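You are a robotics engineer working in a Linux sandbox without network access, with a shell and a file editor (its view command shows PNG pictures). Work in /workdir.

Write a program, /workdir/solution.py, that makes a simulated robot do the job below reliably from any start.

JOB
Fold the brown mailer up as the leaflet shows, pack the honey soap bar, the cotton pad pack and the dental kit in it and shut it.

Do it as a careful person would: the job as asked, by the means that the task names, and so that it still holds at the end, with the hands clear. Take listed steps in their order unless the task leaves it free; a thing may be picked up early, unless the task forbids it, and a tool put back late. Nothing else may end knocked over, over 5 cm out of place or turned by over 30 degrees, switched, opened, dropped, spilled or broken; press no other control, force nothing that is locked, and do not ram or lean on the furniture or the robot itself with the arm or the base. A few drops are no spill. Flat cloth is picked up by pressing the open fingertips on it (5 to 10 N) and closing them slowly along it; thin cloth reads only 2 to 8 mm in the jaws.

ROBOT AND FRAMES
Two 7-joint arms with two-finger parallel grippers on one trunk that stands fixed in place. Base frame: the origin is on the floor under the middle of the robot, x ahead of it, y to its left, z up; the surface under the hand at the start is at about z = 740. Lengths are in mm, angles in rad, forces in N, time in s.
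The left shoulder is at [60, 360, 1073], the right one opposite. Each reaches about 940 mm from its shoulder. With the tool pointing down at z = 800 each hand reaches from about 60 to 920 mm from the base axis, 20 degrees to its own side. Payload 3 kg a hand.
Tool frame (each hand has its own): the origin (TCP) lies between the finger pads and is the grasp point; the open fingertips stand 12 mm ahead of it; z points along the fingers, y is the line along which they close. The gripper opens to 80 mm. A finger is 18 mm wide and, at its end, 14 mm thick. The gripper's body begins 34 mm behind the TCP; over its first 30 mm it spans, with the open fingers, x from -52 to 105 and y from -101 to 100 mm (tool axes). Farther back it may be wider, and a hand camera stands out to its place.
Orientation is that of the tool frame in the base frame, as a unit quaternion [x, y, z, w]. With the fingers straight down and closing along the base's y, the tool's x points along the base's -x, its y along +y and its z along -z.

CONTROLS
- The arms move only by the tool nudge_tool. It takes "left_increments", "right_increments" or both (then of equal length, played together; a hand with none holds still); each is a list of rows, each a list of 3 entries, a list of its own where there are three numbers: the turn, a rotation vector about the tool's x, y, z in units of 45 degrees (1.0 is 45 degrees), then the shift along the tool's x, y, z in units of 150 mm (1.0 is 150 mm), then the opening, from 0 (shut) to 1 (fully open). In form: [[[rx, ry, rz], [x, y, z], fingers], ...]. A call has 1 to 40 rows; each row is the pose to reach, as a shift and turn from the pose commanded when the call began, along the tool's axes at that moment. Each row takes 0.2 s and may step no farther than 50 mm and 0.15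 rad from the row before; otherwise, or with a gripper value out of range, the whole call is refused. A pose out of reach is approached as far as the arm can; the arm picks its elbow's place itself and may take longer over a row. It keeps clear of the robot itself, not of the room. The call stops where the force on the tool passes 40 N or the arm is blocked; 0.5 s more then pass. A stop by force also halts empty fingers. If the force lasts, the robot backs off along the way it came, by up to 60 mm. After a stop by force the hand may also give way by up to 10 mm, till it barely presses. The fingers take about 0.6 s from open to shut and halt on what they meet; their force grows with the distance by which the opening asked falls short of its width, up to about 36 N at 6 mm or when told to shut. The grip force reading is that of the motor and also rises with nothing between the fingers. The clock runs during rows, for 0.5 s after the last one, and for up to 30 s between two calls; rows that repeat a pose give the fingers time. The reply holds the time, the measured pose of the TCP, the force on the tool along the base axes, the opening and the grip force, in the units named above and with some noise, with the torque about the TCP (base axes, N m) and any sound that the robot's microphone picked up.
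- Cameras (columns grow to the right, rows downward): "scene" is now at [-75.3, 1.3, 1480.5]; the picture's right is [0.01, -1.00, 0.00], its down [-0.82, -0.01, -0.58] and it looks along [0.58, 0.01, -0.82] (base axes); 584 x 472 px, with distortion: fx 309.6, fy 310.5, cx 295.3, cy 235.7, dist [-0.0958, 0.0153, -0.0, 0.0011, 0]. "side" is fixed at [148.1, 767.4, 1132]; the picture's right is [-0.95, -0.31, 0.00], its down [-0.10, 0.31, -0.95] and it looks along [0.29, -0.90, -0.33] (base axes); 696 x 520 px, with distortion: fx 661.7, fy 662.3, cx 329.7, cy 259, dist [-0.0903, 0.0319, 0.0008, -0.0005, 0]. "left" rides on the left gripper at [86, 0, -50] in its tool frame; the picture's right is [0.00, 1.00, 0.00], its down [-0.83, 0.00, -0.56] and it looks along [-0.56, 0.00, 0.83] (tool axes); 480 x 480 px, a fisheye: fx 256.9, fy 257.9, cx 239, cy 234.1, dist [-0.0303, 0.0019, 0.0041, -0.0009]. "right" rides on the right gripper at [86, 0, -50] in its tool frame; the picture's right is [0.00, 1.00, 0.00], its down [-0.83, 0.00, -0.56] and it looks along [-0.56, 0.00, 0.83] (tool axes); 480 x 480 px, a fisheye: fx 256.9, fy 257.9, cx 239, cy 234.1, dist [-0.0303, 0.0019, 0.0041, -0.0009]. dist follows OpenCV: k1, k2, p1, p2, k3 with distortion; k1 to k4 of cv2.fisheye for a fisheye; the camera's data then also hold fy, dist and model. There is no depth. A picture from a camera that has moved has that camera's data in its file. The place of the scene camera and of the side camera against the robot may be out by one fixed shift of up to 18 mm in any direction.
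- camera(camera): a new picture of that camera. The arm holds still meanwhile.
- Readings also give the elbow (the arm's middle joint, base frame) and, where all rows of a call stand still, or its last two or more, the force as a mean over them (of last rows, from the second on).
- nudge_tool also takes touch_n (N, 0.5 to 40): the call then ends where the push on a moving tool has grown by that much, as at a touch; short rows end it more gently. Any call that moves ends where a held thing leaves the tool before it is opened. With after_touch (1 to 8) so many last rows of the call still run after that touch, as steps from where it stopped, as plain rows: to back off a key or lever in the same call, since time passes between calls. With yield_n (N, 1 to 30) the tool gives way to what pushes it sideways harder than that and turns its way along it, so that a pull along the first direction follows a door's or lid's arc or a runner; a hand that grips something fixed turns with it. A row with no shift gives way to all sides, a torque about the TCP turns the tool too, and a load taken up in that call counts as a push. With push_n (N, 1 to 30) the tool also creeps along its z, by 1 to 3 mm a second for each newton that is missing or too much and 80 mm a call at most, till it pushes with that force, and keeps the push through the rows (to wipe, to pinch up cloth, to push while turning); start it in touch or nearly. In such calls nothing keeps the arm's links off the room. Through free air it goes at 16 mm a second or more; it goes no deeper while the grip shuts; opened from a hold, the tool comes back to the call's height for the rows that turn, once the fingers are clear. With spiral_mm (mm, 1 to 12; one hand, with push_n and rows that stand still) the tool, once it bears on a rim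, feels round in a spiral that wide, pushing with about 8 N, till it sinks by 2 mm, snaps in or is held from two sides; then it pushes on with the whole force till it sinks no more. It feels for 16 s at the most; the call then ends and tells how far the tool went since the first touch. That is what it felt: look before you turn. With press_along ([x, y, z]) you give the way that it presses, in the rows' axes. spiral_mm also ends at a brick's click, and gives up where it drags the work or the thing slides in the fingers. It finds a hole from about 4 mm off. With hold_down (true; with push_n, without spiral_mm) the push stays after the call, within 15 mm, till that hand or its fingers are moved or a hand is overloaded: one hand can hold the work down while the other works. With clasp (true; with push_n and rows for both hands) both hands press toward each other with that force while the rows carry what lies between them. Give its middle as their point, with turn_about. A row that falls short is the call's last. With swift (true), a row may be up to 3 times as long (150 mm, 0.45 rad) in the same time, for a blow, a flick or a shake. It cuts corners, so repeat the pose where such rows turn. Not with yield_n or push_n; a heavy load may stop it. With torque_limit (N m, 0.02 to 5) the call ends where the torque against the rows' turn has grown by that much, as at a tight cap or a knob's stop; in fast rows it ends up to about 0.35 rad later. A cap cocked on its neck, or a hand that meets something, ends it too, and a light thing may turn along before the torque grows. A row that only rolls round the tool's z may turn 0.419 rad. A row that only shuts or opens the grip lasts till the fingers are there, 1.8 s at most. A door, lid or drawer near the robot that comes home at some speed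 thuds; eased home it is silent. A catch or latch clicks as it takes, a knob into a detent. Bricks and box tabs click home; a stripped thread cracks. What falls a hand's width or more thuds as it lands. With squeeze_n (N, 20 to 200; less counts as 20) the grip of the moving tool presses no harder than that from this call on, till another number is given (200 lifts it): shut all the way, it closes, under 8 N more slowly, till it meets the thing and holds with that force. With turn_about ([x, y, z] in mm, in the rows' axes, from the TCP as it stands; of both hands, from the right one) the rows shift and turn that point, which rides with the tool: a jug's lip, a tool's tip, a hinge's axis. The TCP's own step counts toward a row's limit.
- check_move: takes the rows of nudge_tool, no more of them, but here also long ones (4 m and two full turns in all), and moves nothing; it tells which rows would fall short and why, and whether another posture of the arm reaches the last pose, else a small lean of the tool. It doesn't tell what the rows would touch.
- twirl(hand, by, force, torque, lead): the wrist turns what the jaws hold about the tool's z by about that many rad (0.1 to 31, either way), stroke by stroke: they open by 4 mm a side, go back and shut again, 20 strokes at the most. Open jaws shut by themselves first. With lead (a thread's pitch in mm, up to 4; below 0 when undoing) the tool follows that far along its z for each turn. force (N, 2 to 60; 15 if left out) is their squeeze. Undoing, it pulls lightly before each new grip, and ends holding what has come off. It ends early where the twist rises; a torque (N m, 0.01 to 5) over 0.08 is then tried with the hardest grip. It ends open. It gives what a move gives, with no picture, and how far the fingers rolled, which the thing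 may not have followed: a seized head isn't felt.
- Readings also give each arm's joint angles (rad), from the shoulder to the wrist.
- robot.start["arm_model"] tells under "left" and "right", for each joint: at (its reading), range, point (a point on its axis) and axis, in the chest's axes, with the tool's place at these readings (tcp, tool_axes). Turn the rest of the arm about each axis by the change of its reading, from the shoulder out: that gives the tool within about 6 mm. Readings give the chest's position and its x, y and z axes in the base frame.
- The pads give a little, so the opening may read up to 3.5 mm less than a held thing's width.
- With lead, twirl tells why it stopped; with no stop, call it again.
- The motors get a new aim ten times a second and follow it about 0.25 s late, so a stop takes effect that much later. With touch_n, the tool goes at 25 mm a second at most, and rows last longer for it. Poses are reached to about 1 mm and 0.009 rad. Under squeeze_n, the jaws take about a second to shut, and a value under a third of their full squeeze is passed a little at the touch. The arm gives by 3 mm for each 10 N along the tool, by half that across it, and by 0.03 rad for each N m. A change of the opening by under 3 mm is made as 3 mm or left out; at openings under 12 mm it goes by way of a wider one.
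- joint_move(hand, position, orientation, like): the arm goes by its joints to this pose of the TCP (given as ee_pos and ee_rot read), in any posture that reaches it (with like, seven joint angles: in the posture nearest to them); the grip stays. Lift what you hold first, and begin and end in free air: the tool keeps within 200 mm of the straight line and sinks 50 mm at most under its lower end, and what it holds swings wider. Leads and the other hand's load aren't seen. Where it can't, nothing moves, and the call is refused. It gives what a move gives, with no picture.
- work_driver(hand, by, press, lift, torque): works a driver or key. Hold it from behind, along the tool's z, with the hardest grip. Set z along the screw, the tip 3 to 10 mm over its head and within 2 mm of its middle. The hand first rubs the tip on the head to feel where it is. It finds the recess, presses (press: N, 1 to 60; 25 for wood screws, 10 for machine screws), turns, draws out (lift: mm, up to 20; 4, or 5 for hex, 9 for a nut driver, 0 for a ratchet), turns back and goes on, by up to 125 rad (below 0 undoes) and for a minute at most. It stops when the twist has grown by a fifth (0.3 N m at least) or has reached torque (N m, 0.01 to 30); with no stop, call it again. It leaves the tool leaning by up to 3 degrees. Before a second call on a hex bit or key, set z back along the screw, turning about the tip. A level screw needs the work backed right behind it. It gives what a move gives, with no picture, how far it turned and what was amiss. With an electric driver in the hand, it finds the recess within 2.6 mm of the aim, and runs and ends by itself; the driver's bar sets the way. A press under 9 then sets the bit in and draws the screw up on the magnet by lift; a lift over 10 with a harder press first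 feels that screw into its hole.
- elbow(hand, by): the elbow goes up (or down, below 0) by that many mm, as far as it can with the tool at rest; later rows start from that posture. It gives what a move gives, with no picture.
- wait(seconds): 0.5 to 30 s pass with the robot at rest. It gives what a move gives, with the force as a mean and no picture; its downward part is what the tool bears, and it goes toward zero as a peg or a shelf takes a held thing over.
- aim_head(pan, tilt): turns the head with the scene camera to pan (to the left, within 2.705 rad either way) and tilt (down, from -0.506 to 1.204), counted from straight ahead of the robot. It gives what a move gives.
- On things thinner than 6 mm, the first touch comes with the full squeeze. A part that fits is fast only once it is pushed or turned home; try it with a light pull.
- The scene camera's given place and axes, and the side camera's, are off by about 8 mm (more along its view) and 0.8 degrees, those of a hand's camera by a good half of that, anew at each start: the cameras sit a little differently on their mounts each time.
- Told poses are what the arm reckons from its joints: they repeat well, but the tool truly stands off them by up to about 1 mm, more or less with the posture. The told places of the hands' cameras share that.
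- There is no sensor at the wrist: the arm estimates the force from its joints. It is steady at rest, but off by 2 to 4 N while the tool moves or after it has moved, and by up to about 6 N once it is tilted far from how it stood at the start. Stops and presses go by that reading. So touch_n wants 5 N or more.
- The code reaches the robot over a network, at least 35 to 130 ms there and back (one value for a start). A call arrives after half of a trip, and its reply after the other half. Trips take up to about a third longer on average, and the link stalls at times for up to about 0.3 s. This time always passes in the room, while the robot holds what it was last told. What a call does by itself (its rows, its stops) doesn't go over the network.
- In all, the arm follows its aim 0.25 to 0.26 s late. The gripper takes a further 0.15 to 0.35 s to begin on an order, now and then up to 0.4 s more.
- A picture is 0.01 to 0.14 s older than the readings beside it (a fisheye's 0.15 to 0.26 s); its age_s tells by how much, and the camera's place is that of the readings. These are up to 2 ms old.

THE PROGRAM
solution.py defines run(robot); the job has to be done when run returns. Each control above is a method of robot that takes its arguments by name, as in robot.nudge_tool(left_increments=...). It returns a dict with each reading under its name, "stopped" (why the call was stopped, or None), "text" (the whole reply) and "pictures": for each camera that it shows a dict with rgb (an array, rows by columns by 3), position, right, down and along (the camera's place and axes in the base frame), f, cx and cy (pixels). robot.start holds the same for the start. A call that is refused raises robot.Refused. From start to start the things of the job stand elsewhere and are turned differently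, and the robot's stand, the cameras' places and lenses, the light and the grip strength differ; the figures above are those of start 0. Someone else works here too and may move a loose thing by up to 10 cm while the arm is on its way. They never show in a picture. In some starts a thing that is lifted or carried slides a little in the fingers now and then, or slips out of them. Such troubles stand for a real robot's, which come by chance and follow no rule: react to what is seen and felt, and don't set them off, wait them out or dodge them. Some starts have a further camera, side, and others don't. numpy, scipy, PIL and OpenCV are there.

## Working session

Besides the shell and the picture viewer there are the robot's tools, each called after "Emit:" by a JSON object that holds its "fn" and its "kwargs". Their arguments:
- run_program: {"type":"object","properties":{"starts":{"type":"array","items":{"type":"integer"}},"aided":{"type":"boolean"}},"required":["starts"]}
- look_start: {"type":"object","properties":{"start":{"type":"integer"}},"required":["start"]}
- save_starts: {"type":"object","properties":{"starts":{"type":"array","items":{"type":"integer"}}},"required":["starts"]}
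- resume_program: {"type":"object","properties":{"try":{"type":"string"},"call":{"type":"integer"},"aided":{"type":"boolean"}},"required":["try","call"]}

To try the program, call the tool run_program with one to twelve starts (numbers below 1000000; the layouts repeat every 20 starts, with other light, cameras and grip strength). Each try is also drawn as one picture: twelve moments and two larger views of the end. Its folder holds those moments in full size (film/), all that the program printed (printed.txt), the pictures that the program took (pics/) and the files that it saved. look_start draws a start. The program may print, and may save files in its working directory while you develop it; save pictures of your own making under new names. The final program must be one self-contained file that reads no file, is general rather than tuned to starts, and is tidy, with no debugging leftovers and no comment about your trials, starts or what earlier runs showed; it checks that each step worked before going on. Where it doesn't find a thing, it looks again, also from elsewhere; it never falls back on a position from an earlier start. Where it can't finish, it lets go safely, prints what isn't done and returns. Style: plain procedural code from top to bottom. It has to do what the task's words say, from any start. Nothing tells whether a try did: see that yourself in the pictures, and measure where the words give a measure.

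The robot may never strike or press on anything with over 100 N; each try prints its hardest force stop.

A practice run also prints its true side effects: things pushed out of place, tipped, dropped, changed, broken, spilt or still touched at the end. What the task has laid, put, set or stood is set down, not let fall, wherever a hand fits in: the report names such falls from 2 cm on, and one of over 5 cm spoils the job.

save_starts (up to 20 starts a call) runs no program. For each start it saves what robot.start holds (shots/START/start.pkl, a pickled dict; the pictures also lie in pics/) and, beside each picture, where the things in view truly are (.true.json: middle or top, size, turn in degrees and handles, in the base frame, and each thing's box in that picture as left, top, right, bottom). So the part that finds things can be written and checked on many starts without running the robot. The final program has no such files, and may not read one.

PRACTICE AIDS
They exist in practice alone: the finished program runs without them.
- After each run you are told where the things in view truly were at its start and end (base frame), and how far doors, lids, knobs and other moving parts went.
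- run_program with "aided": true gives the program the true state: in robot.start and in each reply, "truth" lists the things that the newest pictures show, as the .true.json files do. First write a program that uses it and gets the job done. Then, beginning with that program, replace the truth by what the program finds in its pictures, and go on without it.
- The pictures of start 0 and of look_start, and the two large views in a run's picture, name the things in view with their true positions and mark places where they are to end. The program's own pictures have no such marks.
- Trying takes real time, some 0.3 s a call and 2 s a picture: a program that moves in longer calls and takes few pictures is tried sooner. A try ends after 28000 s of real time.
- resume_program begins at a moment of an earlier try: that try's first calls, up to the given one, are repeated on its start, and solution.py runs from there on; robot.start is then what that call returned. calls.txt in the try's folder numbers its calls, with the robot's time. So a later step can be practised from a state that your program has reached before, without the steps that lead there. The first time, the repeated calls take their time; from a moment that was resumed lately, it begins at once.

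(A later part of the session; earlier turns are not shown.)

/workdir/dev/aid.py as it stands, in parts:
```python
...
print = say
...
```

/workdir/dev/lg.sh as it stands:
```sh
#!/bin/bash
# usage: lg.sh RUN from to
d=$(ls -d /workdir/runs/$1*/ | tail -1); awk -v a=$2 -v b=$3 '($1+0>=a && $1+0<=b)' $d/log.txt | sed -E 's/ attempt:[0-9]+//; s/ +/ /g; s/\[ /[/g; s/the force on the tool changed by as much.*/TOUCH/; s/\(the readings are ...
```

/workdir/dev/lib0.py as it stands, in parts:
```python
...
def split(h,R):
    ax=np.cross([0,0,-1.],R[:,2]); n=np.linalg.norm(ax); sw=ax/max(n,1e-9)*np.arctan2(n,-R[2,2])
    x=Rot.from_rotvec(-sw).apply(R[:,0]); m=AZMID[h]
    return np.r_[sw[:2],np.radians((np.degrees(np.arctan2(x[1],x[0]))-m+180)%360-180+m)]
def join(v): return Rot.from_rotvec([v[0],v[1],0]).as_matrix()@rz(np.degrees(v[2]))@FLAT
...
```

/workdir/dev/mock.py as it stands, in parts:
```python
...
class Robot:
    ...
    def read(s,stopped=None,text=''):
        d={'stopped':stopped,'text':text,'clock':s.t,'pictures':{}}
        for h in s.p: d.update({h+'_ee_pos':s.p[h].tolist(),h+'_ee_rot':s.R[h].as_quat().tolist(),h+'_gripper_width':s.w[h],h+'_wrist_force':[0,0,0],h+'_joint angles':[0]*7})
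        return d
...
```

```bash
cd /workdir; cat dev/src/a_geometry.py dev/src/b_motion.py dev/src/g_main.py dev/src/f_packing.py
```

```text
"""Fold the brown mailer, pack the three goods in it and shut it.

Lengths are in mm and angles in degrees. Most poses are given in the mailer's frame: the origin lies
on the table under the middle of its floor, X points to its right, Y to the lid and Z up.
"""
from functools import partial

import cv2
import numpy as np
from scipy.spatial.transform import Rotation

X, Y, Z = np.eye(3)
HANDS = ('left', 'right')
SIDE = {'left': -1, 'right': 1}
OTHER = {'left': 'right', 'right': 'left'}
SHOULDER = {'left': np.array([60., 360.]), 'right': np.array([60., -360.])}
SHOULDER_HEIGHT = 1073.
WRIST_MIDDLE = {'left': 82., 'right': 255.}     # the camera's bearing in the middle of the wrist's range

# What is known at present: the last reading, the poses asked for, the mailer's place and folds.
S = {}


class Stopped(Exception):
    """A move ended early, or a check in the course of a step failed."""


class Unfinished(Exception):
    """A step did not succeed in the tries that it is given."""


# ---------------------------------------------------------------- geometry

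HALF = 1.5                                      # half the card's thickness
WALL_Y, SIDE_X, WALL_HEIGHT = 57.5, 98.3, 65.
LID_LENGTH, TUCK_LENGTH = 111.6, 58.5
LID_HINGE = np.array([0, WALL_Y, WALL_HEIGHT + HALF])
SOAP, PADS, KIT = 'honey soap bar', 'cotton pad pack', 'dental kit'
GOODS = {SOAP: (66., 44., 18.), PADS: (58., 46., 17.), KIT: (105., 28., 17.)}
MAP_STEP = 5.
MAP_X, MAP_Y = np.arange(150, 1150, MAP_STEP), np.arange(-800, 700, MAP_STEP)


def mirrored(half):
    return half + [(-x, y) for x, y in half[::-1]]


def blank_panels():
    """Each panel of the flat mailer: the panel that it hangs on, a point of that crease, the way away from
    the crease, and its corners."""
    panels = {'floor': (None, (0, 0), (0, 1), mirrored([(SIDE_X, -WALL_Y), (SIDE_X, WALL_Y)])),
              'front': ('floor', (0, -WALL_Y), (0, -1), mirrored([(95, -122.5), (95, -WALL_Y)])),
              'back': ('floor', (0, WALL_Y), (0, 1), mirrored([(95, WALL_Y), (95, 122.4)])),
              'lid': ('back', (0, 122.4), (0, 1), mirrored([(87, 122.4), (87, 234)])),
              'tuck': ('lid', (0, 234), (0, 1), mirrored([(81, 234), (81, 275), (75, 287), (63, 292.5)]))}
    ear = [(95, 60), (148, 60), (148, 103), (123, 119), (95, 120)]
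    for hand, s in SIDE.items():
        for name, parent, corners in (
                ('front ear', 'front', [(x, -y) for x, y in ear]), ('back ear', 'back', ear),
                ('wall', 'floor', [(SIDE_X, -58), (163.3, -58), (163.3, 58), (SIDE_X, 58)]),
                ('top', hand + ' wall', [(163.3, -56), (170.1, -56), (170.1, 56), (163.3, 56)]),
                ('inner', hand + ' top', [(170.1, -54), (232.5, -51.5), (232.5, 51.5), (170.1, 54)]),
                ('wing', 'lid', [(87, 125), (106, 131), (122, 142), (134, 157), (141.5, 174), (141.5, 207), (87, 227)])):
            panels[f'{hand} {name}'] = parent, (s * corners[0][0], 0), (s, 0), [(s * x, y) for x, y in corners]
    return panels


PANELS = blank_panels()


def turned_by(vector):
    return cv2.Rodrigues(np.radians(np.asarray(vector, float)))[0]


def rx(angle):
    return turned_by(angle * X)


def ry(angle):
    return turned_by(angle * Y)


def rz(angle):
    return turned_by(angle * Z)


def cos_sin(angle):
    return np.cos(np.radians(angle)), np.sin(np.radians(angle))


def wrap(angle, middle=0., period=360.):
    return (angle - middle + period / 2) % period - period / 2 + middle


def axes_from(z, x):
    """Tool axes with the fingers along z and the camera toward x."""
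    z = np.asarray(z, float) / np.linalg.norm(z)
    x = x - z * (x @ z)
    x = x / np.linalg.norm(x)
    return np.column_stack([x, np.cross(z, x), z])


def leaning(toward, lean=0.):
    """Fingers down, the camera on the side `toward` and the hand leaning that way."""
    return turned_by(np.cross(Z, toward) * lean) @ axes_from(-Z, toward)


def outward(hand, swivel=0., lean=0., roll=0.):
    """Fingers down and the camera on the hand's own side, swivelled to the front; roll leans the hand inward."""
    s = SIDE[hand]
    return leaning(rz(-s * swivel) @ (s * X), lean) @ rx(s * roll)


def between(keys, parts):
    """Evenly spaced values from each key to the next, without the first key."""
    keys = np.array(keys, float)
    return [a + (b - a) * k / parts for a, b in zip(keys, keys[1:]) for k in range(1, parts + 1)]


def lid_edge(lid):
    """The middle of the crease between lid and tuck flap; the lid stands upright at 0 and is shut at 90."""
    return LID_HINGE + LID_LENGTH * (rx(lid) @ Z)


# ---------------------------------------------------------------- moving the hands

TIPS = (0, 0, 12)                               # between the fingertips, in the tool's frame
FLANK = (-9, 0, 12)                             # the fingertips' edge that faces away from the camera
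PALM = -34

# Where a hand looks from: how far ahead of the mailer, to its own side and up, and its camera's bearing.
VANTAGES = ((-30, 240, 282, 110), (20, 200, 320, 70), (-20, 340, 300, 140))
SURVEY_VANTAGES = ((-60, 190, 250, 140), (0, 160, 130, 50), VANTAGES[0])

# Joint angles with the elbow up and with the elbow out. With it out, a hand can lean toward the robot
# without passing the pose in which forearm and hand are in line and the wrist flips.
POSTURES = {'left': ((0.6, 0., 0., 2.3, 0., 0.9, -0.45), (-0.8, 0.95, 1.7, 2.2, -0.95, 1.3, 0.2)),
            'right': ((0., -0.3, 0., 2.55, 0., 0.9, -1.3), (1.25, -1.1, -1.2, 2.45, -1., 1.45, -0.6))}


def measured(hand):
    reading = S['reading']
    return np.array(reading[hand + '_ee_pos'], float), Rotation.from_quat(reading[hand + '_ee_rot']).as_matrix()


def tip_height(hand):
    position, axes = measured(hand)
    return (position + axes @ TIPS)[2]


def width(hand):
    return S['reading'][hand + '_gripper_width']


def mailer_frame(place=None):
    x, y, yaw = S['place'] if place is None else place
    return np.array([x, y, S['table']]), rz(yaw)


def at(point, axes, opening, spot=TIPS):
    """The pose that puts a spot of the tool on a point given in the mailer's frame."""
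    origin, turn = mailer_frame()
    return origin + turn @ (np.asarray(point, float) - axes @ np.asarray(spot, float)), turn @ axes, opening


def shifted(hand, by, opening=None):
    """The pose last asked for, shifted along the mailer's axes."""
    position, axes, grip = S['aim'][hand]
    return position + mailer_frame()[1] @ np.asarray(by, float), axes, grip if opening is None else opening


def give(hand):
    """How far the hand is pushed off its aim, along the mailer's axes."""
    return mailer_frame()[1].T @ (measured(hand)[0] - S['aim'][hand][0])


def off_aim(hand):
    (position, axes), aim = measured(hand), S['aim'][hand]
    return max(np.linalg.norm(position - aim[0]), 150 * Rotation.from_matrix(axes.T @ aim[1]).magnitude())


def swing_and_bearing(hand, axes):
    """Axes as a lean from the vertical and a bearing within the wrist's range, in radians."""
    pivot = np.cross(-Z, axes[:, 2])
    size = np.linalg.norm(pivot)
    swing = pivot / max(size, 1e-9) * np.arctan2(size, -axes[2, 2])
    camera = Rotation.from_rotvec(-swing).apply(axes[:, 0])
    bearing = wrap(np.degrees(np.arctan2(camera[1], camera[0])), WRIST_MIDDLE[hand])
    return np.array([swing[0], swing[1], np.radians(bearing)])


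def rows_through(ways, step):
    """Short rows through the poses of one or both hands, slowing down toward the end."""
    now = {hand: S['aim'][hand] for hand in ways}
    rows = {hand: [] for hand in ways}
    count = max(len(way) for way in ways.values())
    for index in range(count):
        goal = {hand: way[min(index, len(way) - 1)] for hand, way in ways.items()}
        start = {hand: swing_and_bearing(hand, now[hand][1]) for hand in ways}
        turn = {hand: swing_and_bearing(hand, goal[hand][1]) - start[hand] for hand in ways}
        distance = max(np.linalg.norm(goal[hand][0] - now[hand][0]) for hand in ways)
        angle = max(np.linalg.norm(turn[hand][:2]) + abs(turn[hand][2]) for hand in ways)
        parts = max(1, int(np.ceil(max(distance / step, angle / 0.14) - 1e-6)))
        shares = [k / parts for k in range(1, parts + 1)]
        if index == count - 1 and max(distance, 200 * angle) / parts > 12:
            shares = shares[:-1] + [1 - rest / parts for rest in (0.45, 0.17, 0.04, 0)]
        for hand in ways:
            position, _, opening = now[hand]
            for share in shares:
                swing = start[hand] + share * turn[hand]
                axes = Rotation.from_rotvec([*swing[:2], 0]).as_matrix() @ leaning(rz(np.degrees(swing[2])) @ X)
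                rows[hand].append((position + share * (goal[hand][0] - position), axes,
                                   opening + share * (goal[hand][2] - opening)))
            now[hand] = rows[hand][-1]
    return rows


def increments(hand, rows):
    position, axes, _ = S['aim'][hand]
    return [[(Rotation.from_matrix(axes.T @ turned).as_rotvec() / (np.pi / 4)).tolist(),
             (axes.T @ (moved - position) / 150).tolist(), float(np.clip(opening / 80, 0, 1))]
            for moved, turned, opening in rows]


def note(reading):
    S['reading'] = reading
    S['clicks'] += sum(line.count('click') for line in reading['text'].split('\n') if line.startswith('heard'))
    return reading


def move(ways, step=45., **options):
    """Take each hand named in `ways` through its poses. Returns whether an asked-for touch ended the move."""
    rows = rows_through({hand: way if isinstance(way, list) else [way] for hand, way in ways.items()}, step)
    done, total, resumed = 0, len(next(iter(rows.values()))), 0
    while done < total:
        part = {hand: rows[hand][done:done + 40] for hand in rows}
        reading = note(S['robot'].nudge_tool(
            **{hand + '_increments': increments(hand, part[hand]) for hand in part}, **options))
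        S['aim'].update({hand: part[hand][-1] for hand in part})
        why = reading['stopped'] or ''
        missed = {hand: off_aim(hand) for hand in part}
        if not why and 'out of reach' in reading['text'] and max(missed.values()) > 12:
            why = 'a pose is out of reach'
        for hand in HANDS:
            if why or f'{hand} hand out of reach' in reading['text']:
                S['aim'][hand] = (*measured(hand), S['aim'][hand][2])
        if not why:
            done += 40
        elif 'touch_n' in options and 'as much as' in why:
            return True
        elif 'left the tool' in why and not S['carrying'] and resumed < 6:
            # Card that slides between the fingertips while it is folded is reported as lost.
            hand, resumed = next(iter(part)), resumed + 1
            done += int(np.argmin([np.linalg.norm(row[0] - measured(hand)[0]) for row in part[hand]]))
        else:
            raise Stopped(why)
    return False


def set_fingers(hand, opening, rows=4, **options):
    move({hand: [shifted(hand, (0, 0, 0), opening)] * rows}, **options)


def wait(seconds):
    note(S['robot'].wait(seconds=seconds))


def touch_down(hand, reach):
    if not move({hand: shifted(hand, (0, 0, -reach))}, step=0.7, touch_n=5):
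        raise Stopped('nothing is under the fingers')


def hold_down(hand, push, sideways=(0, 0)):
    """Press the card under the fingertips onto the table, without dragging it."""
    touch_down(hand, 14)
    move({hand: [shifted(hand, (0, 0, -push / 3.2))] * 3}, step=3)
    felt = mailer_frame()[1].T @ np.array(S['reading'][hand + '_wrist_force'])
    move({hand: [shifted(hand, (felt - (*sideways, push)) / (4, 4, 2.6))] * 3}, step=3)


def parked(hand, vantage=VANTAGES[0]):
    """Above and beside the mailer, where the hand's camera sees it and no flap reaches."""
    (ahead, aside, up, bearing), s = vantage, SIDE[hand]
    return mailer_frame()[0] + (ahead, -s * aside, up), leaning(rz(-s * bearing) @ X), 80.


def park(*hands):
    move({hand: parked(hand) for hand in hands or HANDS})


def settle(hand, elbow_out):
    """Park the hand with its arm in a known posture, which also undoes a flipped wrist."""
    like, joints = np.array(POSTURES[hand][elbow_out]), np.array(S['reading'][hand + '_joint angles'])
    position, axes, _ = parked(hand)
    if np.abs(joints - like)[[1, 4, 5]].max() < 0.55:
        return
    try:
        note(S['robot'].joint_move(hand=hand, position=position.tolist(), like=like.tolist(),
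                                   orientation=Rotation.from_matrix(axes).as_quat().tolist()))
    except S['robot'].Refused:
        return
    S['aim'][hand] = (*measured(hand), S['aim'][hand][2])


def withdraw():
    """After a stop: let go of what is held and draw both hands back and up, or aside where an arm is in the way."""
    S['carrying'] = False
    for stage in ('open', 'back', 'up', 'aside', 'up'):
        for hand in HANDS:
            position, axes, opening = S['aim'][hand]
            below = S['table'] + 270 - position[2]
            way = {'open': [(position, axes, min(80., width(hand) + 24))] * 4,
                   'back': (position - 70 * axes[:, 2], axes, opening),
                   'up': (position + below * Z, axes, opening),
                   'aside': (position + (30, -SIDE[hand] * 100, 0), axes, opening)}[stage]
            try:
                if below > 15:
                    move({hand: way}, step=15)
            except Stopped:
                continue


# ---------------------------------------------------------------- the job

def repeat(what, action, done, outcomes=(), elbows_out=HANDS, prepare=None, tries=3):
    """Repeat an action till the pictures show that it has worked, and tell whether it has.

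    `outcomes` are the folds that it may leave behind.
    """
    for trial in range(tries):
        if done():
            return True
        if prepare:
            prepare()
        try:
            for hand in HANDS:
                settle(hand, hand in elbows_out)
            action(trial)
        except Stopped as why:
            print(f'Broken off ({what}): {why}.')
            withdraw()
            for hand in HANDS:
                settle(hand, hand in elbows_out)
        look(outcomes)
    return done()


def require(what, *details, **more):
    if not repeat(what, *details, **more):
        raise Unfinished(what)


def ready_flat():
    if S['fold']['front'] < 15:
        repeat('slide the mailer within reach', slide_flat, lambda: np.linalg.norm(slide_needed()) < 15, (), (), tries=2)
        S['touched'] = np.full(3, np.inf)
        require('touch the mailer', feel_table, lambda: np.linalg.norm(S['touched'] - S['place']) < 10, (), ())


def ready_for(stage):
    repeat('move the mailer', partial(move_mailer, stage), partial(well_placed, stage),
           elbows_out=HANDS if stage == 'sides' else (), tries=2)


def fold_box():
    fold, ready = S['fold'], partial(ready_for, 'sides')
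    require('fold up the front wall', fold_front_wall, lambda: fold['front'] > 55, [{'front': 69}], (), ready_flat, 4)
    require('turn the mailer', turn_mailer, lambda: abs(wrap(S['place'][2] + 90)) < 40, (), ())
    require('fold up the back wall', fold_back_wall, lambda: fold['back'] > 56, [{'front': 69, 'back': 65}])
    for hand in ('right', 'left'):
        ears = {f'{hand} front ear': 93, f'{hand} back ear': 93}
        require(f'fold in the {hand} ears', partial(fold_ears, hand), partial(ears_folded, hand), [ears], prepare=ready)
    for hand in ('right', 'left'):
        wall, top, inner = (f'{hand} {part}' for part in ('wall', 'top', 'inner'))
        require(f'crease the {hand} side', partial(crease_side, hand), lambda: fold[wall] > 20, [{wall: 28}], prepare=ready)
        require(f'lock the {hand} side', partial(fold_side, hand), partial(side_locked, hand),
                [{'front': 88, 'back': 88, wall: 90, top: 90, inner: 90}, {wall: 52, top: 35, inner: 60}], prepare=ready)


def pack_goods():
    require('bend the lid back', bend_lid_back, lambda: S['fold']['lid'] < -28, [{'lid': -42, 'tuck': 52}])
    # One that cannot be gripped is tried again after the others, which may lie in the fingers' way.
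    for name in GOODS:
        repeat(f'pack the {name}', partial(pack, name), partial(packed, name), (), ['right'], tries=4)
    for name in GOODS:
        require(f'pack the {name}', partial(pack, name), partial(packed, name), (), ['right'])


def shut_box():
    fold = S['fold']
    for hand in ('right', 'left'):
        require(f'fold the {hand} wing', partial(fold_wing, hand), lambda: fold[hand + ' wing'] > 82,
                [{hand + ' wing': 93, 'tuck': 42}], (), partial(ready_for, 'lid'))
    require('raise the lid', raise_lid, lambda: fold['lid'] > -18 and fold['tuck'] > 45, [{'lid': 5, 'tuck': 68}], ['right'])
    require('put the tuck flap in', shut_lid, lambda: fold['lid'] > 70 and fold['tuck'] > 80,
            [{'lid': 85, 'tuck': 94}, {'lid': 48, 'tuck': 56}], ['right'])
    require('press the lid home', press_lid, lambda: S['pressed'] and fold['lid'] > 78, [{'lid': 90, 'tuck': 89}], ['right'])


def run(robot):
    S.update(robot=robot, reading=robot.start, clicks=0, carrying=False, pressed=False, locked=set(), table=740.,
             place=np.zeros(3), fold=dict.fromkeys(FOLDS, 0.))
    S['aim'] = {hand: (*measured(hand), width(hand)) for hand in HANDS}
    try:
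        survey()
        fold_box()
        pack_goods()
        shut_box()
        print('The mailer is folded, packed and shut.')
    except (Stopped, Unfinished, robot.Refused) as what:
        withdraw()
        print(f'Not done: {what}, and the steps after it.')


# ---------------------------------------------------------------- packing

def packed(name):
    origin, turn = mailer_frame()
    x, y, _ = turn.T @ (seek_good(name)['top'] - origin)
    return abs(x) < 80 and abs(y) < 50


def pick_pose(name, good, opening, above=0.):
    """The kit is taken across its width near one end, the other two across their length."""
    turn, bearing, offset, lean = (0, 45, 38, 17) if name == KIT else (90, 130, 14, 3)
    toward = rz(wrap(good['state'][3] + turn, bearing, 180)) @ X
    axes = leaning(toward, lean)
    return good['top'] + offset * toward + (above - 7.5) * Z - axes @ TIPS, axes, opening


def drop_pose(name, opening, above=0.):
    """The hand's body does not fit into the box, so it is rolled to reach deeper."""
    if name == KIT:
        return at((-38, np.interp(above, (0, 11), (-9, -14)), 40.5 + above), rz(-2.3) @ rx(8) @ outward('left'), opening)
    s = -1 if name == SOAP else 1
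    return at((34 * s + 1, np.interp(above, (22, 38), (17, 11)), 25 + above), outward('left', 90, 3, -10 * s), opening)


def take_good(name):
    """Come down on one of the goods, checking on the way that it still lies there, and grip it."""
    good = seek_good(name)
    for above in (110, 40, 0):
        opening = min(good['width'] + 24, 80)
        move({'left': [pick_pose(name, good, opening, height) for height in (min(above + 40, 110), max(above, 14))]})
        if above == 0 and move({'left': pick_pose(name, good, opening)}, step=3, touch_n=8):
            raise Stopped(f'the fingers have landed on something beside the {name}')
        seen = find_good(name, [shoot('left')], good)
        if seen and above == 110:
            good = seen
        if not seen or np.linalg.norm(seen['top'] - good['top']) > 9:
            raise Stopped(f'the {name} is not where it was')
    set_fingers('left', 0, 7, squeeze_n=20)
    if abs(width('left') - good['width']) > 6:
        raise Stopped(f'the {name} is not between the fingers')
    return good


def pack(name, trial):
    def held():
        return abs(width('left') - good['width']) < 6

    def set_down(pose):
        move({'left': pose(0)}, step=2, touch_n=6)
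        S['carrying'] = False
        set_fingers('left', good['width'] + 6, 5)
        move({'left': [pose(good['width'] + 6, 30), pose(good['width'] + 6, 110)]}, step=15)

    move({'right': shifted('right', (40, 0, 0))})
    good = take_good(name)
    S['carrying'] = True
    over_box = drop_pose(name, 0, 90)
    way = [pick_pose(name, good, 0, 20), pick_pose(name, good, 0, 120),
           (over_box[0] + mailer_frame()[1] @ (-200, -30, 0), *over_box[1:]), over_box]
    try:
        move({'left': way + [drop_pose(name, 0, 65)]}, step=30)
        if not held():
            raise Stopped(f'the {name} has slipped out')
        if move({'left': drop_pose(name, 0, 38)}, step=4, touch_n=8):
            raise Stopped(f'the {name} has met the rim')
    except Stopped:
        if held():
            passed = 1 + int(np.argmin([np.linalg.norm(pose[0] - measured('left')[0]) for pose in way]))
            move({'left': way[:passed][::-1]}, step=20)
            set_down(partial(pick_pose, name, good))
        raise
    move({'left': [drop_pose(name, 0, 22), drop_pose(name, 0, 11)]}, step=4, touch_n=8)
    set_down(partial(drop_pose, name))
```

```bash
cd /workdir; cat dev/f.sh dev/g.sh dev/res.sh dev/build.sh; dev/g.sh 078_start62 '^##' 220 | tail -22
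```

```text
#!/bin/bash
# usage: f.sh RUN from to ; compact call lines, only changed angles
/workdir/dev/lg.sh $1 $2 $3 400 | sed -E 's/q\[[^]]*\]//g; s/ (fold_side|fold_box|shut_box|pack_goods):[0-9]+//; s/ +/ /g; s/; the commanded.*//' | python3 -c "
import sys,re
last={}
for l in sys.stdin:
    def f(m):
        k,v=m.group(1),int(m.group(2)); o=last.get(k)
        if o is not None and abs(o-v)<1: return ''
        last[k]=v; return m.group(0)
    def g(m):
        o=last.get('M'); last['M']=m.group(0)
        return '' if o==m.group(0) else m.group(0)
    print(re.sub(r' M\[.*?t\d+',g,re.sub(r' ([a-zA-Z]{1,3})=(-?\d+)',f,l.rstrip()))[:230])
"
#!/bin/bash
# usage: g.sh RUN_startN regex [width]
grep -E "$2" /workdir/runs/$1/log.txt | sed -E 's/q\[[^]]*\]//g; s/ +/ /g; s/\[ /[/g; s/ [lr](fe|be|o|t|i)=[-0-9]+//g; s/; the commanded.*//; s/ F=(89|9[012]) B=(89|9[012])//; s/ lg=9. rg=9.//; s/, 74[01]\]/]/; s/ stale.*$//; s/stopped in row/row/; s/the force on the tool//' | cut -c1-${3:-170}
#!/bin/bash
# usage: res.sh RUN_startN lookNumber 'first step' 'last step' [extra files]; builds a resumable solution.py
cat > /workdir/dev/_res.py <<P


def survey():
    d = pickle.load(open('/workdir/runs/$1/look$(printf %02d $2).pkl', 'rb'))
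    aim = S['aim']
    S.update(d['S'])
    S['aim'] = {h: (*aim[h][:2], d['S']['aim'][h][2]) for h in HANDS}
    TR.update({k: v for k, v in d['truth'].items()})
    look()


_logged_repeat = repeat


def repeat(what, *a, **k):
    LOG['on'] = LOG.get('on') or '$3' in what
    if not LOG['on']:
        return True
    result = _logged_repeat(what, *a, **k)
    if '$4' and '$4' in what:
        raise SystemExit
    return result
P
/workdir/dev/build.sh aid.py aid_vision.py _res.py ${@:5}
python3 -c "
import pickle; d=pickle.load(open('/workdir/runs/$1/look$(printf %02d $2).pkl','rb')); print('resume at call',d['call'],d['what'])"
#!/bin/bash
# usage: dev/build.sh [extra dev files...]
cd /workdir/dev
cat src/*.py "$@" > /workdir/solution.py
python3 -m py_compile /workdir/solution.py && python3 -m pyflakes /workdir/solution.py 2>/dev/null
## LOOK3 c27 t51 slide the mailer within reach: M[427, -269, 742] y-85 t0 err[0.1 1.5]y0.6 q 0.95 soap[-348 118 10]y9t0 pad[-349 35 9]y3t0 kit[-351 -40 9]y-3t0
## LOOK4 c34 t66 touch the mailer: M[428, -269, 742] y-85 t0 err[-0.1 0.5]y0.7 q 0.98 
## LOOK5 c52 t122 fold up the front wall: F=71 M[428, -269] y-84 t0 err[0. 1.3]y-0.3 q 0.98 
## LOOK6 c77 t208 fold up the back wall: F=67 B=65 M[522, -249] y-86 t0 err[-0.8 1.2]y0.6 q 0.96 
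## LOOK7 c98 t278 fold in the right ears: F=67 B=66 M[524, -247] y-85 t0 err[-0.3 1.7]y0.2 q 0.96 
## LOOK8 c119 t349 fold in the left ears: F=67 B=67 M[527, -252] y-85 t0 err[-0.6 0.9]y0.1 q 0.95 
## LOOK9 c131 t381 crease the right side: F=67 B=69 M[528, -252] y-85 t0 err[-0. 1.5]y0.2 q 0.96 
## LOOK10 c159 t454 lock the right side: F=88 B=90 M[529, -249] y-86 t0 err[-0.7 1.2]y0.7 q 0.96 
## LOOK11 c170 t482 crease the left side: F=90 B=88 M[530, -249] y-85 t0 err[-0.4 1.4]y0.2 q 0.96 
## LOOK12 c192 t537 lock the left side: M[533, -247] y-85 t0 err[0.7 0.9]y0.7 q 0.94 
## LOOK13 c208 t578 bend the lid back: L=-42 T=52 M[420, -230] y-86 t0 err[-0.6 1.6]y0.4 q 0.95 soap[-311 116 12]y10t0 pad[-310 33 11]y4t0 kit[-311 -41 11]y-2t0
## LOOK17 c228 t616 pack the honey soap bar: L=-42 T=52 M[420, -230] y-86 t0 err[0.3 2. ]y0.5 q 0.95 soap[-36 32 11]y1t0 pad[-310 33 11]y4t0 kit[-311 -41 11]y-2t0
## LOOK21 c247 t652 pack the cotton pad pack: L=-42 T=52 M[421, -230] y-86 t0 err[0.2 1.3]y0.6 q 0.94 soap[-41 31 11]y1t0 pad[37 32 10]y1t0 kit[-325 -15 11]y-1t0
## LOOK25 c266 t685 pack the dental kit: L=-42 T=52 M[421, -230] y-86 t0 err[0.5 1. ]y0.5 q 0.94 soap[-41 31 11]y1t0 pad[37 32 10]y1t0 kit[-4 -6 10]y2t0
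## LOOK26 c276 t706 move the mailer: L=-42 T=52 M[441, -129] y-86 t0 err[-0.2 1.1]y0.5 q 0.93 
## LOOK27 c288 t744 fold the right wing: L=-43 T=41 rg=92 M[437, -129] y-85 t0 err[-0.4 1.3]y-0.2 q 0.94 
## LOOK28 c300 t782 fold the left wing: L=-44 T=41 M[436, -129] y-85 t0 err[0.3 1. ]y-0.4 q 0.94 
## LOOK29 c312 t828 raise the lid: L=5 T=68 M[435, -125] y-85 t0 err[1. 0.9]y-0.1 q 0.93 soap[-39 33 11]y0t0 pad[41 28 10]y-3t0 kit[-4 -8 10]y-3t0
## LOOK30 c335 t880 put the tuck flap in: L=47 T=61 M[447, -126] y-85 t0 err[0.5 1.2]y-0.1 q 0.94 soap[-45 31 11]y-1t0 pad[46 28 10]y-2t0 kit[-5 -10 10]y-3t0
## LOOK31 c352 t914 put the tuck flap in: L=49 T=59 M[463, -124] y-86 t0 err[1.3 1.3]y-0.1 lg+13 q 0.95 soap[-49 30 11]y-2t0 pad[50 29 10]y0t0 kit[-6 -12 10]y-2t0
## LOOK32 c369 t947 put the tuck flap in: L=50 T=68 M[478, -125] y-88 t0 err[0.6 0.8]y0.6 q 0.93 soap[-54 30 11]y-2t0 pad[51 30 10]y2t0 kit[-7 -14 10]y-2t0
## Not done: put the tuck flap in, and the steps after it.
```

```bash
cd /workdir; dev/f.sh 078_start62 300 336; echo ------; dev/g.sh 078_start61 '^##' 120 | tail -5
```

```text
301 t787 settle:298 F=90 B=90 L=-44 T=41 lfe=90 lbe=90 lo=90 lt=88 li=91 lg=92 rfe=90 rbe=90 ro=90 rt=88 ri=91 rg=92 M[436, -129, 741] y-85 t0
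302 t792 raise_lid:1267 |l [0 -68 40] F[0 -1 0] w71 |r [0 142 168] F[0 1 -1] w80
303 t797 raise_lid:1269 |l [0 -68 40] F[0 -1 0] w71 |r [0 71 122] F[-1 1 3] w80 F=91 B=91 L=-37 T=114 M[434, -126, 741] y-85 t0
304 t806 raise_lid:1271 |l [0 -68 40] F[0 -1 0] w71 |r [0 72 122] F[-1 1 3] w80
305 t810 raise_lid:1272 |l [0 -68 40] F[-1 -1 1] w71 |r [0 -15 136] F[-2 2 0] w80 L=20 T=68 M[436, -125, 744] y-85 t3
306 t819 raise_lid:1273 |l [0 -68 40] F[-1 -1 1] w71 |r [0 -15 136] F[-1 2 0] w80
307 t821 raise_lid:1274 |l [0 -68 40] F[-1 0 0] w71 |r [0 19 136] F[0 -1 0] w80 L=6 T=79 M[435, -125, 741] y-85 t0
308 t824 raise_lid:1275 |l [1 -167 135] F[-1 0 -1] w71 |r [0 27 226] F[0 1 -1] w80 L=5 T=68
309 t828 views_from:611 look:620 look:1628
313 t834 shut_lid:1302 |r [0 44 178] F[-1 3 -1] w80
314 t836 swing:1299 shut_lid:1303 |r [0 23 146] F[2 2 3] w80 L=12 T=88
315 t838 swing:1299 shut_lid:1304 |r [0 29 137] F[2 2 -1] w75 B=90 T=102 M[439, -125, 741] y-85 t0
316 t839 swing:1299 shut_lid:1305 |r [0 25 139] F[2 3 0] w57 B=91 L=14 T=106 M[442, -124, 741] y-85 t0
317 t841 swing:1299 shut_lid:1307 |r [0 27 136] F[2 1 2] w52 L=16 T=115 M[444, -124, 741] y-85 t0
318 t846 shut_lid:1308 |r [0 27 136] F[1 1 2] w52
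319 t849 swing:1299 shut_lid:1309 |r [0 3 122] F[0 1 2] w54 L=34 T=111 M[443, -124, 741] y-85 t0
320 t851 swing:1299 shut_lid:1310 |r [0 -13 98] F[-1 0 3] w54 L=55 T=104 M[447, -123, 741] y-85 t0
321 t853 swing:1299 shut_lid:1311 |r [-1 -15 94] F[-2 0 2] w54 L=59 T=101 M[449, -123, 741] y-85 t0 !! stopped in row 4 (right hand): TOUCH
322 t856 swing:1299 shut_lid:1313 |r [0 25 138] F[1 0 -1] w60 L=30 T=79 M[460, -123, 741] y-85 t0
323 t858 swing:1299 shut_lid:1307 |r [0 31 133] F[2 1 2] w44 B=90 L=34 T=108 M[466, -123, 742] y-85 t0
324 t863 shut_lid:1308 |r [0 31 132] F[2 2 2] w44 M[466, -123, 741] y-85 t0
325 t865 swing:1299 shut_lid:1309 |r [0 5 121] F[0 2 0] w55 B=91 L=47 T=77 M[464, -123, 741] y-85 t0
326 t868 swing:1299 shut_lid:1310 |r [0 -11 97] F[-2 0 2] w54 L=62 T=78 M[463, -123, 741] y-85 t0
327 t869 swing:1299 shut_lid:1311 |r [0 -16 84] F[0 0 1] w54 L=69 M[464, -123, 741] y-85 t0
328 t871 shut_lid:1317 |r [0 -21 84] F[0 -1 1] w61 L=70 T=68 M[461, -123, 741] y-85 t0
329 t873 shut_lid:1317 |r [1 -33 82] F[-1 1 2] w80 L=72 M[455, -124, 741] y-85 t0
330 t875 shut_lid:1318 |r [0 -36 65] F[0 -1 6] w80 L=85 T=60
331 t878 shut_lid:1319 |r [0 -38 153] F[-1 1 0] w80 L=47 T=61 M[447, -126, 741] y-85 t0
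332 t880 views_from:611 look:620 look:1628
336 t885 shut_lid:1302 |r [1 -30 122] F[0 1 0] w80 L=49
------
## LOOK28 c354 t945 fold the left wing: L=-43 T=42 M[435, -119] y-86 t0 err[0.9 0.6]y-0.4 q 0.94 
## LOOK29 c366 t992 raise the lid: L=5 T=69 M[433, -118] y-86 t0 err[0.4 -0.2]y-0.3 T-3 q 0.97 soap[-41 29 12]y-1t0 pad[
## LOOK30 c384 t1031 put the tuck flap in: L=86 T=93 M[428, -118] y-86 t0 err[0.8 0.6]y-0.3 lg-17 rg-31 q 0.99 soap[-40 
## LOOK31 c392 t1056 press the lid home: L=91 T=88 M[428, -118] y-86 t0 err[0.7 0.5]y-0.3 lg-17 rg-31 q 1.00 soap[-40 30
## The mailer is folded, packed and shut.
```

```bash
cd /workdir; cat > dev/t_shut.py <<'E'
import re,sys,glob,subprocess
for run in sys.argv[1:]:
    L=open(f'/workdir/runs/{run}/log.txt').read().split('\n')
    st={}
    out=[]
    for l in L:
        for k,v in re.findall(r' ([LT])=(-?\d+)',l): st[k]=int(v)
        m=re.search(r'M\[ *(\d+), *(-?\d+)',l)
        if m: st['x']=int(m.group(1))
        if 'shut_lid' in l and not l.startswith('##'):
            w=re.findall(r' w(\d+)',l)
            f=re.findall(r'F\[([^\]]*)\]',l)
            out.append(f"{st.get('L')}/{st.get('T')}@{st.get('x')}"+(' TOUCH' if 'TOUCH' in l or 'as much' in l else ''))
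    print(run, ' '.join(out[:17]))
E
python3 dev/t_shut.py 078_start{60,61,62,64,65,66,70,71,73} $(cd runs; ls -d 077_start*)
```

```text
078_start60 5/68@421 14/90@421 12/106@422 13/110@423 13/123@421 13/123@421 27/122@420 48/122@419 59/122@420 62/114@419 64/105@416 85/94@415 85/94@415
078_start61 5/69@433 14/91@433 12/106@434 13/112@433 13/122@432 13/122@433 29/120@433 51/120@433 62/118@435 64/105@434 66/104@428 86/93@428 86/93@428
078_start62 5/68@435 12/88@435 12/102@439 14/106@442 16/115@444 16/115@444 34/111@443 55/104@447 59/101@449 TOUCH 30/79@460 34/108@466 34/108@466 47/77@464 62/78@463 69/78@464 70/68@461 72/68@455
078_start64 5/66@431 13/90@431 12/105@434 12/110@433 12/121@433 12/121@433 29/118@433 51/118@433 61/117@434 62/105@435 67/104@430 85/94@430 85/94@430
078_start65 5/68@435 13/89@435 13/103@439 13/108@439 12/123@434 12/123@434 29/119@436 50/118@437 61/116@438 62/105@439 65/105@433 84/95@433 84/95@433
078_start66 5/68@426 13/88@426 12/102@428 12/109@428 13/118@427 13/118@427 30/116@427 51/115@427 62/113@429 63/105@427 66/104@422 85/95@422 85/95@422
078_start70 5/68@438 14/89@438 12/104@441 12/110@438 13/120@438 13/120@438 28/118@437 50/118@438 60/116@440 62/105@439 64/105@433 84/95@433 84/95@433
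078_start71 5/68@431 14/91@431 12/106@433 12/111@433 13/120@433 13/120@433 29/118@432 51/117@432 61/116@433 63/105@433 67/104@428 87/93@428 87/93@428
078_start73 5/69@439 14/92@439 12/107@440 13/113@439 14/123@439 14/121@439 29/119@440 51/118@440 61/118@441 64/107@441 66/104@435 86/94@435 86/94@435
077_start23 4/67@461 12/91@461 12/105@465 12/110@465 13/118@465 13/118@465 30/116@466 52/114@467 62/112@470 64/105@469 67/104@464 85/94@463 85/94@463
077_start25 
077_start26 
077_start27 5/69@431 14/90@431 12/106@432 13/112@431 14/122@432 14/122@432 27/120@429 49/120@429 60/119@430 62/108@429 65/105@424 85/94@424 85/94@424
077_start28 5/68@431 13/90@431 13/105@434 13/108@435 14/119@434 14/119@434 31/116@434 52/115@434 62/112@436 64/105@435 67/104@429 86/94@429 86/94@429
077_start32 5/67@439 13/89@439 13/102@443 12/109@440 13/120@440 13/118@440 30/115@442 51/113@443 62/110@447 64/105@445 66/104@440 84/95@440 84/95@440
077_start34 5/68@431 13/88@431 12/104@434 15/107@434 15/120@434 16/118@434 32/115@434 54/113@436 64/109@438 65/105@437 67/104@431 86/94@430 86/94@430
077_start37 5/70@435 14/91@436 14/105@439 13/112@437 14/124@434 14/124@434 28/121@433 50/120@434 61/119@435 63/109@434 66/104@428 87/92@428 87/92@428
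077_start40 
077_start41 
077_start42 
077_start56 
```

```bash
cd /workdir; dev/g.sh 078_start76 '^##|!!' 230 | tail -24
```

```text
## LOOK15 c220 t611 pack the honey soap bar: L=-42 T=52 M[421, -218] y-86 t0 err[1.5 0.2]y0.1 q 0.98 soap[-32 29 12]y0t0 pad[-297 52 12]y86t0 kit[-224 42 12]y80t0
233 t638 set_down:1380 pack:1404 |l [36 19 30] F[2 -3 2] w56 L=-42 T=52 M[421, -218] y-86 t0 !! row 6 (left hand):  changed by as much as was asked
## LOOK19 c239 t646 pack the cotton pad pack: L=-42 T=52 M[421, -217] y-86 t0 err[2.3 0.2]y0.1 q 0.98 soap[-33 29 12]y-1t0 pad[40 30 11]y0t0 kit[-223 42 12]y80t0
252 t676 set_down:1380 pack:1404 |l [-38 -15 53] F[1 0 3] w27 L=-40 T=52 M[428, -212] y-92 t0 !! row 4 (left hand):  changed by as much as was asked
## LOOK23 c258 t683 pack the dental kit: L=-40 T=52 M[425, -211] y-91 t0 err[1.9 0.8]y-0.6 q 0.97 soap[-34 31 12]y-1t0 pad[39 31 11]y-1t0 kit[3 -19 11]y6t0
## LOOK24 c268 t704 move the mailer: L=-41 T=52 M[419, -169] y-81 t0 err[1.7 0.8]y-0.1 q 0.98 
## LOOK25 c280 t742 fold the right wing: L=-42 T=41 rg=92 M[416, -168] y-81 t0 err[2. 0.1]y-0.2 q 0.97 
## LOOK26 c292 t782 fold the left wing: L=-42 T=41 M[415, -169] y-81 t0 err[1.7 0.6]y-0.3 q 0.98 
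294 t790 raise_lid:1267 |l [-16 -148 151] F[3 0 1] w72 L=-42 T=41 M[415, -169] y-81 t0 !! left hand out of reach, approached as far as the arm can: row 15 (row 15: the arm would meet the other arm; short by 20.0 mm and 0.087 rad) 
## Broken off (raise the lid): a pose is out of reach.
297 t794 withdraw:318 |l [-16 -151 157] F[4 0 0] w80 L=-42 T=41 M[415, -169] y-81 t0 !! left hand out of reach, approached as far as the arm can: row 1 (row 1: the arm would meet the other arm; short by 7.0 mm and 0.0 rad)
298 t795 withdraw:318 |l [-16 -151 156] F[4 0 0] w80 L=-42 T=41 M[415, -169] y-81 t0 !! right hand out of reach, approached as far as the arm can: row 1 (row 1: the arm would meet the other arm; short by 12.0 mm and 0.0 rad)
## LOOK27 c305 t806 raise the lid: L=-42 T=41 M[415, -169] y-81 t0 err[1.9 0.8]y-0.2 q 0.98 soap[-33 32 12]y-1t0 pad[40 29 11]y-2t0 kit[2 -18 11]y6t0
306 t811 raise_lid:1267 |l [-15 -147 153] F[3 -1 2] w70 L=-42 T=41 M[415, -169] y-81 t0 !! left hand out of reach, approached as far as the arm can: row 15 (row 15: the arm would meet the other arm; short by 20.0 mm and 0.087 rad)
## Broken off (raise the lid): a pose is out of reach.
309 t815 withdraw:318 |l [-15 -151 159] F[3 0 1] w80 L=-42 T=41 M[415, -169] y-81 t0 !! left hand out of reach, approached as far as the arm can: row 1 (row 1: the arm would meet the other arm; short by 7.0 mm and 0.0 rad)
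310 t816 withdraw:318 |l [-15 -152 159] F[3 0 1] w80 L=-42 T=41 M[415, -169] y-81 t0 !! right hand out of reach, approached as far as the arm can: row 1 (row 1: the arm would meet the other arm; short by 13.0 mm and 0.0 rad)
## LOOK28 c317 t827 raise the lid: L=-42 T=41 M[415, -169] y-81 t0 err[1.9 0.8]y-0.2 q 0.98 soap[-33 32 12]y-1t0 pad[40 29 11]y-2t0 kit[2 -18 11]y6t0
318 t832 raise_lid:1267 |l [-16 -146 153] F[2 0 0] w70 L=-42 T=41 M[415, -169] y-81 t0 !! left hand out of reach, approached as far as the arm can: row 15 (row 15: the arm would meet the other arm; short by 22.0 mm and 0.105 rad) 
## Broken off (raise the lid): a pose is out of reach.
321 t836 withdraw:318 |l [-16 -148 154] F[3 0 -1] w80 L=-42 T=41 M[415, -169] y-81 t0 !! left hand out of reach, approached as far as the arm can: row 1 (row 1: the arm would meet the other arm; short by 12.0 mm and 0.0 rad)
322 t837 withdraw:318 |l [-16 -147 154] F[3 0 -1] w80 L=-42 T=41 M[415, -169] y-81 t0 !! right hand out of reach, approached as far as the arm can: row 1 (row 1: the arm would meet the other arm; short by 14.0 mm and 0.0 rad)
## LOOK29 c329 t848 raise the lid: L=-42 T=41 M[415, -169] y-81 t0 err[1.8 0.6]y-0.2 q 0.97 soap[-33 32 12]y-1t0 pad[40 29 11]y-2t0 kit[2 -18 11]y6t0
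## Not done: raise the lid, and the steps after it.
```

```bash
cd /workdir; dev/f.sh 078_start76 240 268; grep -E '^(29[2-4]) ' runs/078_start76/log.txt | cut -c1-330; cat dev/src/d_plan.py
```

```text
240 t650 pack:1385 F=90 B=90 L=-42 T=52 lfe=90 lbe=90 lo=90 lt=83 li=96 rfe=90 rbe=90 ro=90 rt=89 ri=90 M[421, -217, 741] y-86 t0
241 t655 take_good:1361 pack:1386 |l [-217 79 124] F[0 -3 0] w52
243 t657 take_good:1361 pack:1386 |l [-218 78 53] F[1 -1 3] w52 lg=-3 M[421, -217, 747] y-86 t5
245 t659 take_good:1361 pack:1386 |l [-218 78 28] F[1 -1 -1] w52 lg=-2 M[424, -217, 760] y-86 t19
246 t660 take_good:1362 pack:1386 |l [-218 78 14] F[0 -3 -1] w52 M[426, -217, 765] y-86 t24
248 t664 set_fingers:261 take_good:1369 pack:1386 |l [-218 78 14] F[1 -3 -1] w27 M[426, -217, 764] y-86 t24
249 t671 pack:1392 |l [-37 -15 106] F[2 -1 1] w27 L=-40 M[430, -212, 741] y-92 t0
250 t673 pack:1395 |l [-38 -16 78] F[1 -1 0] w27
251 t675 pack:1403 |l [-38 -15 53] F[1 -1 6] w27 M[429, -212, 742] y-92 t0
252 t676 set_down:1380 pack:1404 |l [-38 -15 53] F[1 0 3] w27 F=91 M[428, -212, 741] y-92 t0 !! stopped in row 4 (left hand): TOUCH
253 t678 set_fingers:261 set_down:1382 pack:1404 |l [-38 -15 53] F[1 1 5] w34 F=90 M[426, -211, 742] y-91 t0
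254 t681 set_down:1383 pack:1404 |l [-39 -15 149] F[1 -1 -1] w34 M[425, -211, 741] y-91 t0
255 t683 views_from:611 look:620 look:1628
259 t690 settle:298
260 t692 take_wall:829 move_mailer:857 |l [-38 -58 34] F[1 -1 0] w56
261 t694 take_wall:830 move_mailer:857 |l [-38 -58 34] F[1 -1 0] w3.0 M[426, -211, 742] y-92 t0
262 t696 take_wall:833 move_mailer:857 |l [-38 -58 34] F[0 -1 0] w3.0
263 t698 drag:852 move_mailer:858 |l [-38 -58 34] F[2 -2 -1] w3.0 M[420, -169, 742] y-81 t0
264 t701 release_wall:842 move_mailer:859 |l [-39 -58 113] F[1 -2 -1] w56 L=-41 M[419, -169, 741] y-81 t0
265 t704 views_from:611 look:620 look:1628
293 t786 settle:298 F=90 B=90 L=-42 T=41 lfe=90 lbe=90 lo=90 lt=83 li=96 lg=93 rfe=90 rbe=90 ro=90 rt=89 ri=91 rg=92 M[415, -169, 741] y-81 t0 
294 t790 raise_lid:1267 |l [ -16 -148  151] F[3 0 1] w72 q[ 0.  -0.9  0.9  2.1] F=90 B=90 L=-42 T=41 lfe=90 lbe=90 lo=90 lt=83 li=96 lg=93 rfe=90 rbe=90 ro=90 rt=89 ri=91 rg=92 M[415, -169, 741] y-81 t0 !! left hand out of reach, approached as far as the arm can: row 15 (row 15: the arm would meet the other arm; short by 20.0 mm


# ---------------------------------------------------------------- room on the table

def filled(*parts):
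    """Points that cover rectangles of the mailer's frame, each given as (half width, front, back)."""
    return np.array([(x, y) for half, front, back in parts for x in np.linspace(-half, half, int(half / 12) + 2)
                     for y in np.linspace(front, back, int((back - front) / 24) + 2)])


FLAT_OUTLINE = filled((235, -58, 58), (148, -122, 207), (81, 207, 292))
WALLED_OUTLINE = filled((235, -58, 58), (148, -80, 207), (81, 207, 292))
OPEN_OUTLINE = filled((235, -58, 58), (148, -80, 170))
BOX_OUTLINE = filled((102, -60, 60), (90, 60, 110))

# For each stage of the work: the best place, how far from the table's edge the mailer's middle has to be,
# what has to be free round it, and where the left wrist gets farthest from its shoulder.
STAGES = {'swing': ((455, -165), 35, WALLED_OUTLINE, (-141, 201, 312)),
          'sides': ((490, -165), 95, OPEN_OUTLINE, (-141, 100, 240)),
          'packing': ((445, -130), 85, filled((215, -60, 60), (170, 60, 230)), (35, 20, 250)),
          'lid': ((445, -115), 85, BOX_OUTLINE, (34, 130, 385))}


def signed_distance(mask):
    inner, outer = (cv2.distanceTransform(np.uint8(m), cv2.DIST_L2, 5) for m in (mask, ~mask))
    return (inner - outer) * MAP_STEP


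def map_table(view):
    """Find the table's top and all that stands on it but the mailer."""
    points = map_points()
    tint = sample(view['tint'], project(view, points))
    glaring = tint[..., 2] > np.log(248)
    tint = cv2.GaussianBlur(np.nan_to_num(tint - S['table tint']['scene'], nan=1.), (0, 0), 0.8)
    bare = (abs(tint[..., 0]) < 0.09) & (abs(tint[..., 1]) < 0.12) & (abs(tint[..., 2] + 0.25) < 0.6) & ~glaring
    count, labels, stats, _ = cv2.connectedComponentsWithStats(
        cv2.morphologyEx(np.uint8(bare), cv2.MORPH_OPEN, np.ones((5, 5))))
    large = np.isin(labels, [k for k in range(1, count) if stats[k, cv2.CC_STAT_AREA] > 0.2 * stats[1:, cv2.CC_STAT_AREA].max()])
    top = np.zeros(bare.shape, np.uint8)
    cv2.fillConvexPoly(top, cv2.convexHull(cv2.findNonZero(np.uint8(large))), 1)
    S['inside'] = signed_distance(top > 0)
    mailer = np.zeros(bare.shape, np.uint8)
    mailer[cells(spread(S['place'][None], FLAT_OUTLINE)[0])] = 1
    card = (signed_distance(mailer == 0) < 35) & (tint[..., 1] < 0.2)
    things = ~bare & ~card & (S['inside'] > 12)
    S['clear'] = signed_distance(cv2.morphologyEx(np.uint8(things), cv2.MORPH_OPEN, np.ones((3, 3))) == 0)


def spread(places, points):
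    """Where points of the mailer's frame lie on the table, for each of these places."""
    (c, s), (x, y) = cos_sin(places[:, 2:]), np.asarray(points, float)[:, :2].T
    return np.dstack([places[:, :1] + c * x - s * y, places[:, 1:2] + s * x + c * y])


def cells(points):
    return tuple(np.clip(np.rint((points[..., k] - axis[0]) / MAP_STEP).astype(int), 0, len(axis) - 1)
                 for k, axis in enumerate((MAP_X, MAP_Y)))


def shortfall(kind, places, points, margin):
    """By how much the points fail to lie `margin` inside the table's edge, or clear of other things."""
    return np.maximum(margin - S[kind][cells(spread(places, points))].min(axis=1), 0)


def place_costs(stage):
    """Places for the mailer, the last being where it is now, and how badly each suits this stage."""
    ideal, from_edge, outline, wrist = STAGES[stage]
    places = np.array([(x, y, yaw) for x in range(380, 601, 10) for y in range(-360, -59, 10)
                       for yaw in (-96, -91, -86, -81, -76)], float)
    places = np.vstack([places, [*S['place'][:2], wrap(S['place'][2], -90)]])
    reach = np.hypot(np.linalg.norm(spread(places, [wrist])[:, 0] - SHOULDER['left'], axis=1),
                     S['table'] + wrist[2] - SHOULDER_HEIGHT)
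    cost = (np.linalg.norm(places[:, :2] - ideal, axis=1) / 8 + abs(places[:, 2] + 86) / 2
            + np.maximum(reach - 735, 0) + np.maximum(ideal[0] - 30 - places[:, 0], 0) / 2
            + shortfall('inside', places, [(0, 0)], from_edge)
            + shortfall('clear', places, outline, 20) * (0.2 if stage == 'packing' else 1)
            + shortfall('clear', places, BOX_OUTLINE, 20))
    return places, cost


def best_place(stage):
    places, cost = place_costs(stage)
    return places[-1 if cost[-1] < cost.min() + 3 else np.argmin(cost)]


def well_placed(stage):
    _, cost = place_costs(stage)
    return cost[-1] < cost.min() + 12


def route(start, goal, outline):
    """Places from start to goal, by way of the detour that keeps the mailer clear of other things."""
    goal = np.array([*goal[:2], start[2] + wrap(goal[2] - start[2])])
    parts = int(np.clip(abs(goal[2] - start[2]) / 8, 4, 12))
    best = None
    for x in range(-120, 121, 30):
        for y in range(-120, 121, 30):
            for share in (0.5, 0.1, 0.9):
                halfway = np.array([*(start[:2] + goal[:2]) / 2 + (x, y), start[2] + share * (goal[2] - start[2])])
                way = np.array(between([start, halfway, goal], parts))
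                cost = (np.hypot(x, y) / 30 + abs(share - 0.5) + shortfall('clear', way, outline, 12).mean() * 2
                        + shortfall('inside', way, [(0, 0)], 35).max())
                if best is None or cost < best[0]:
                    best = cost, way
    return best[1]
```

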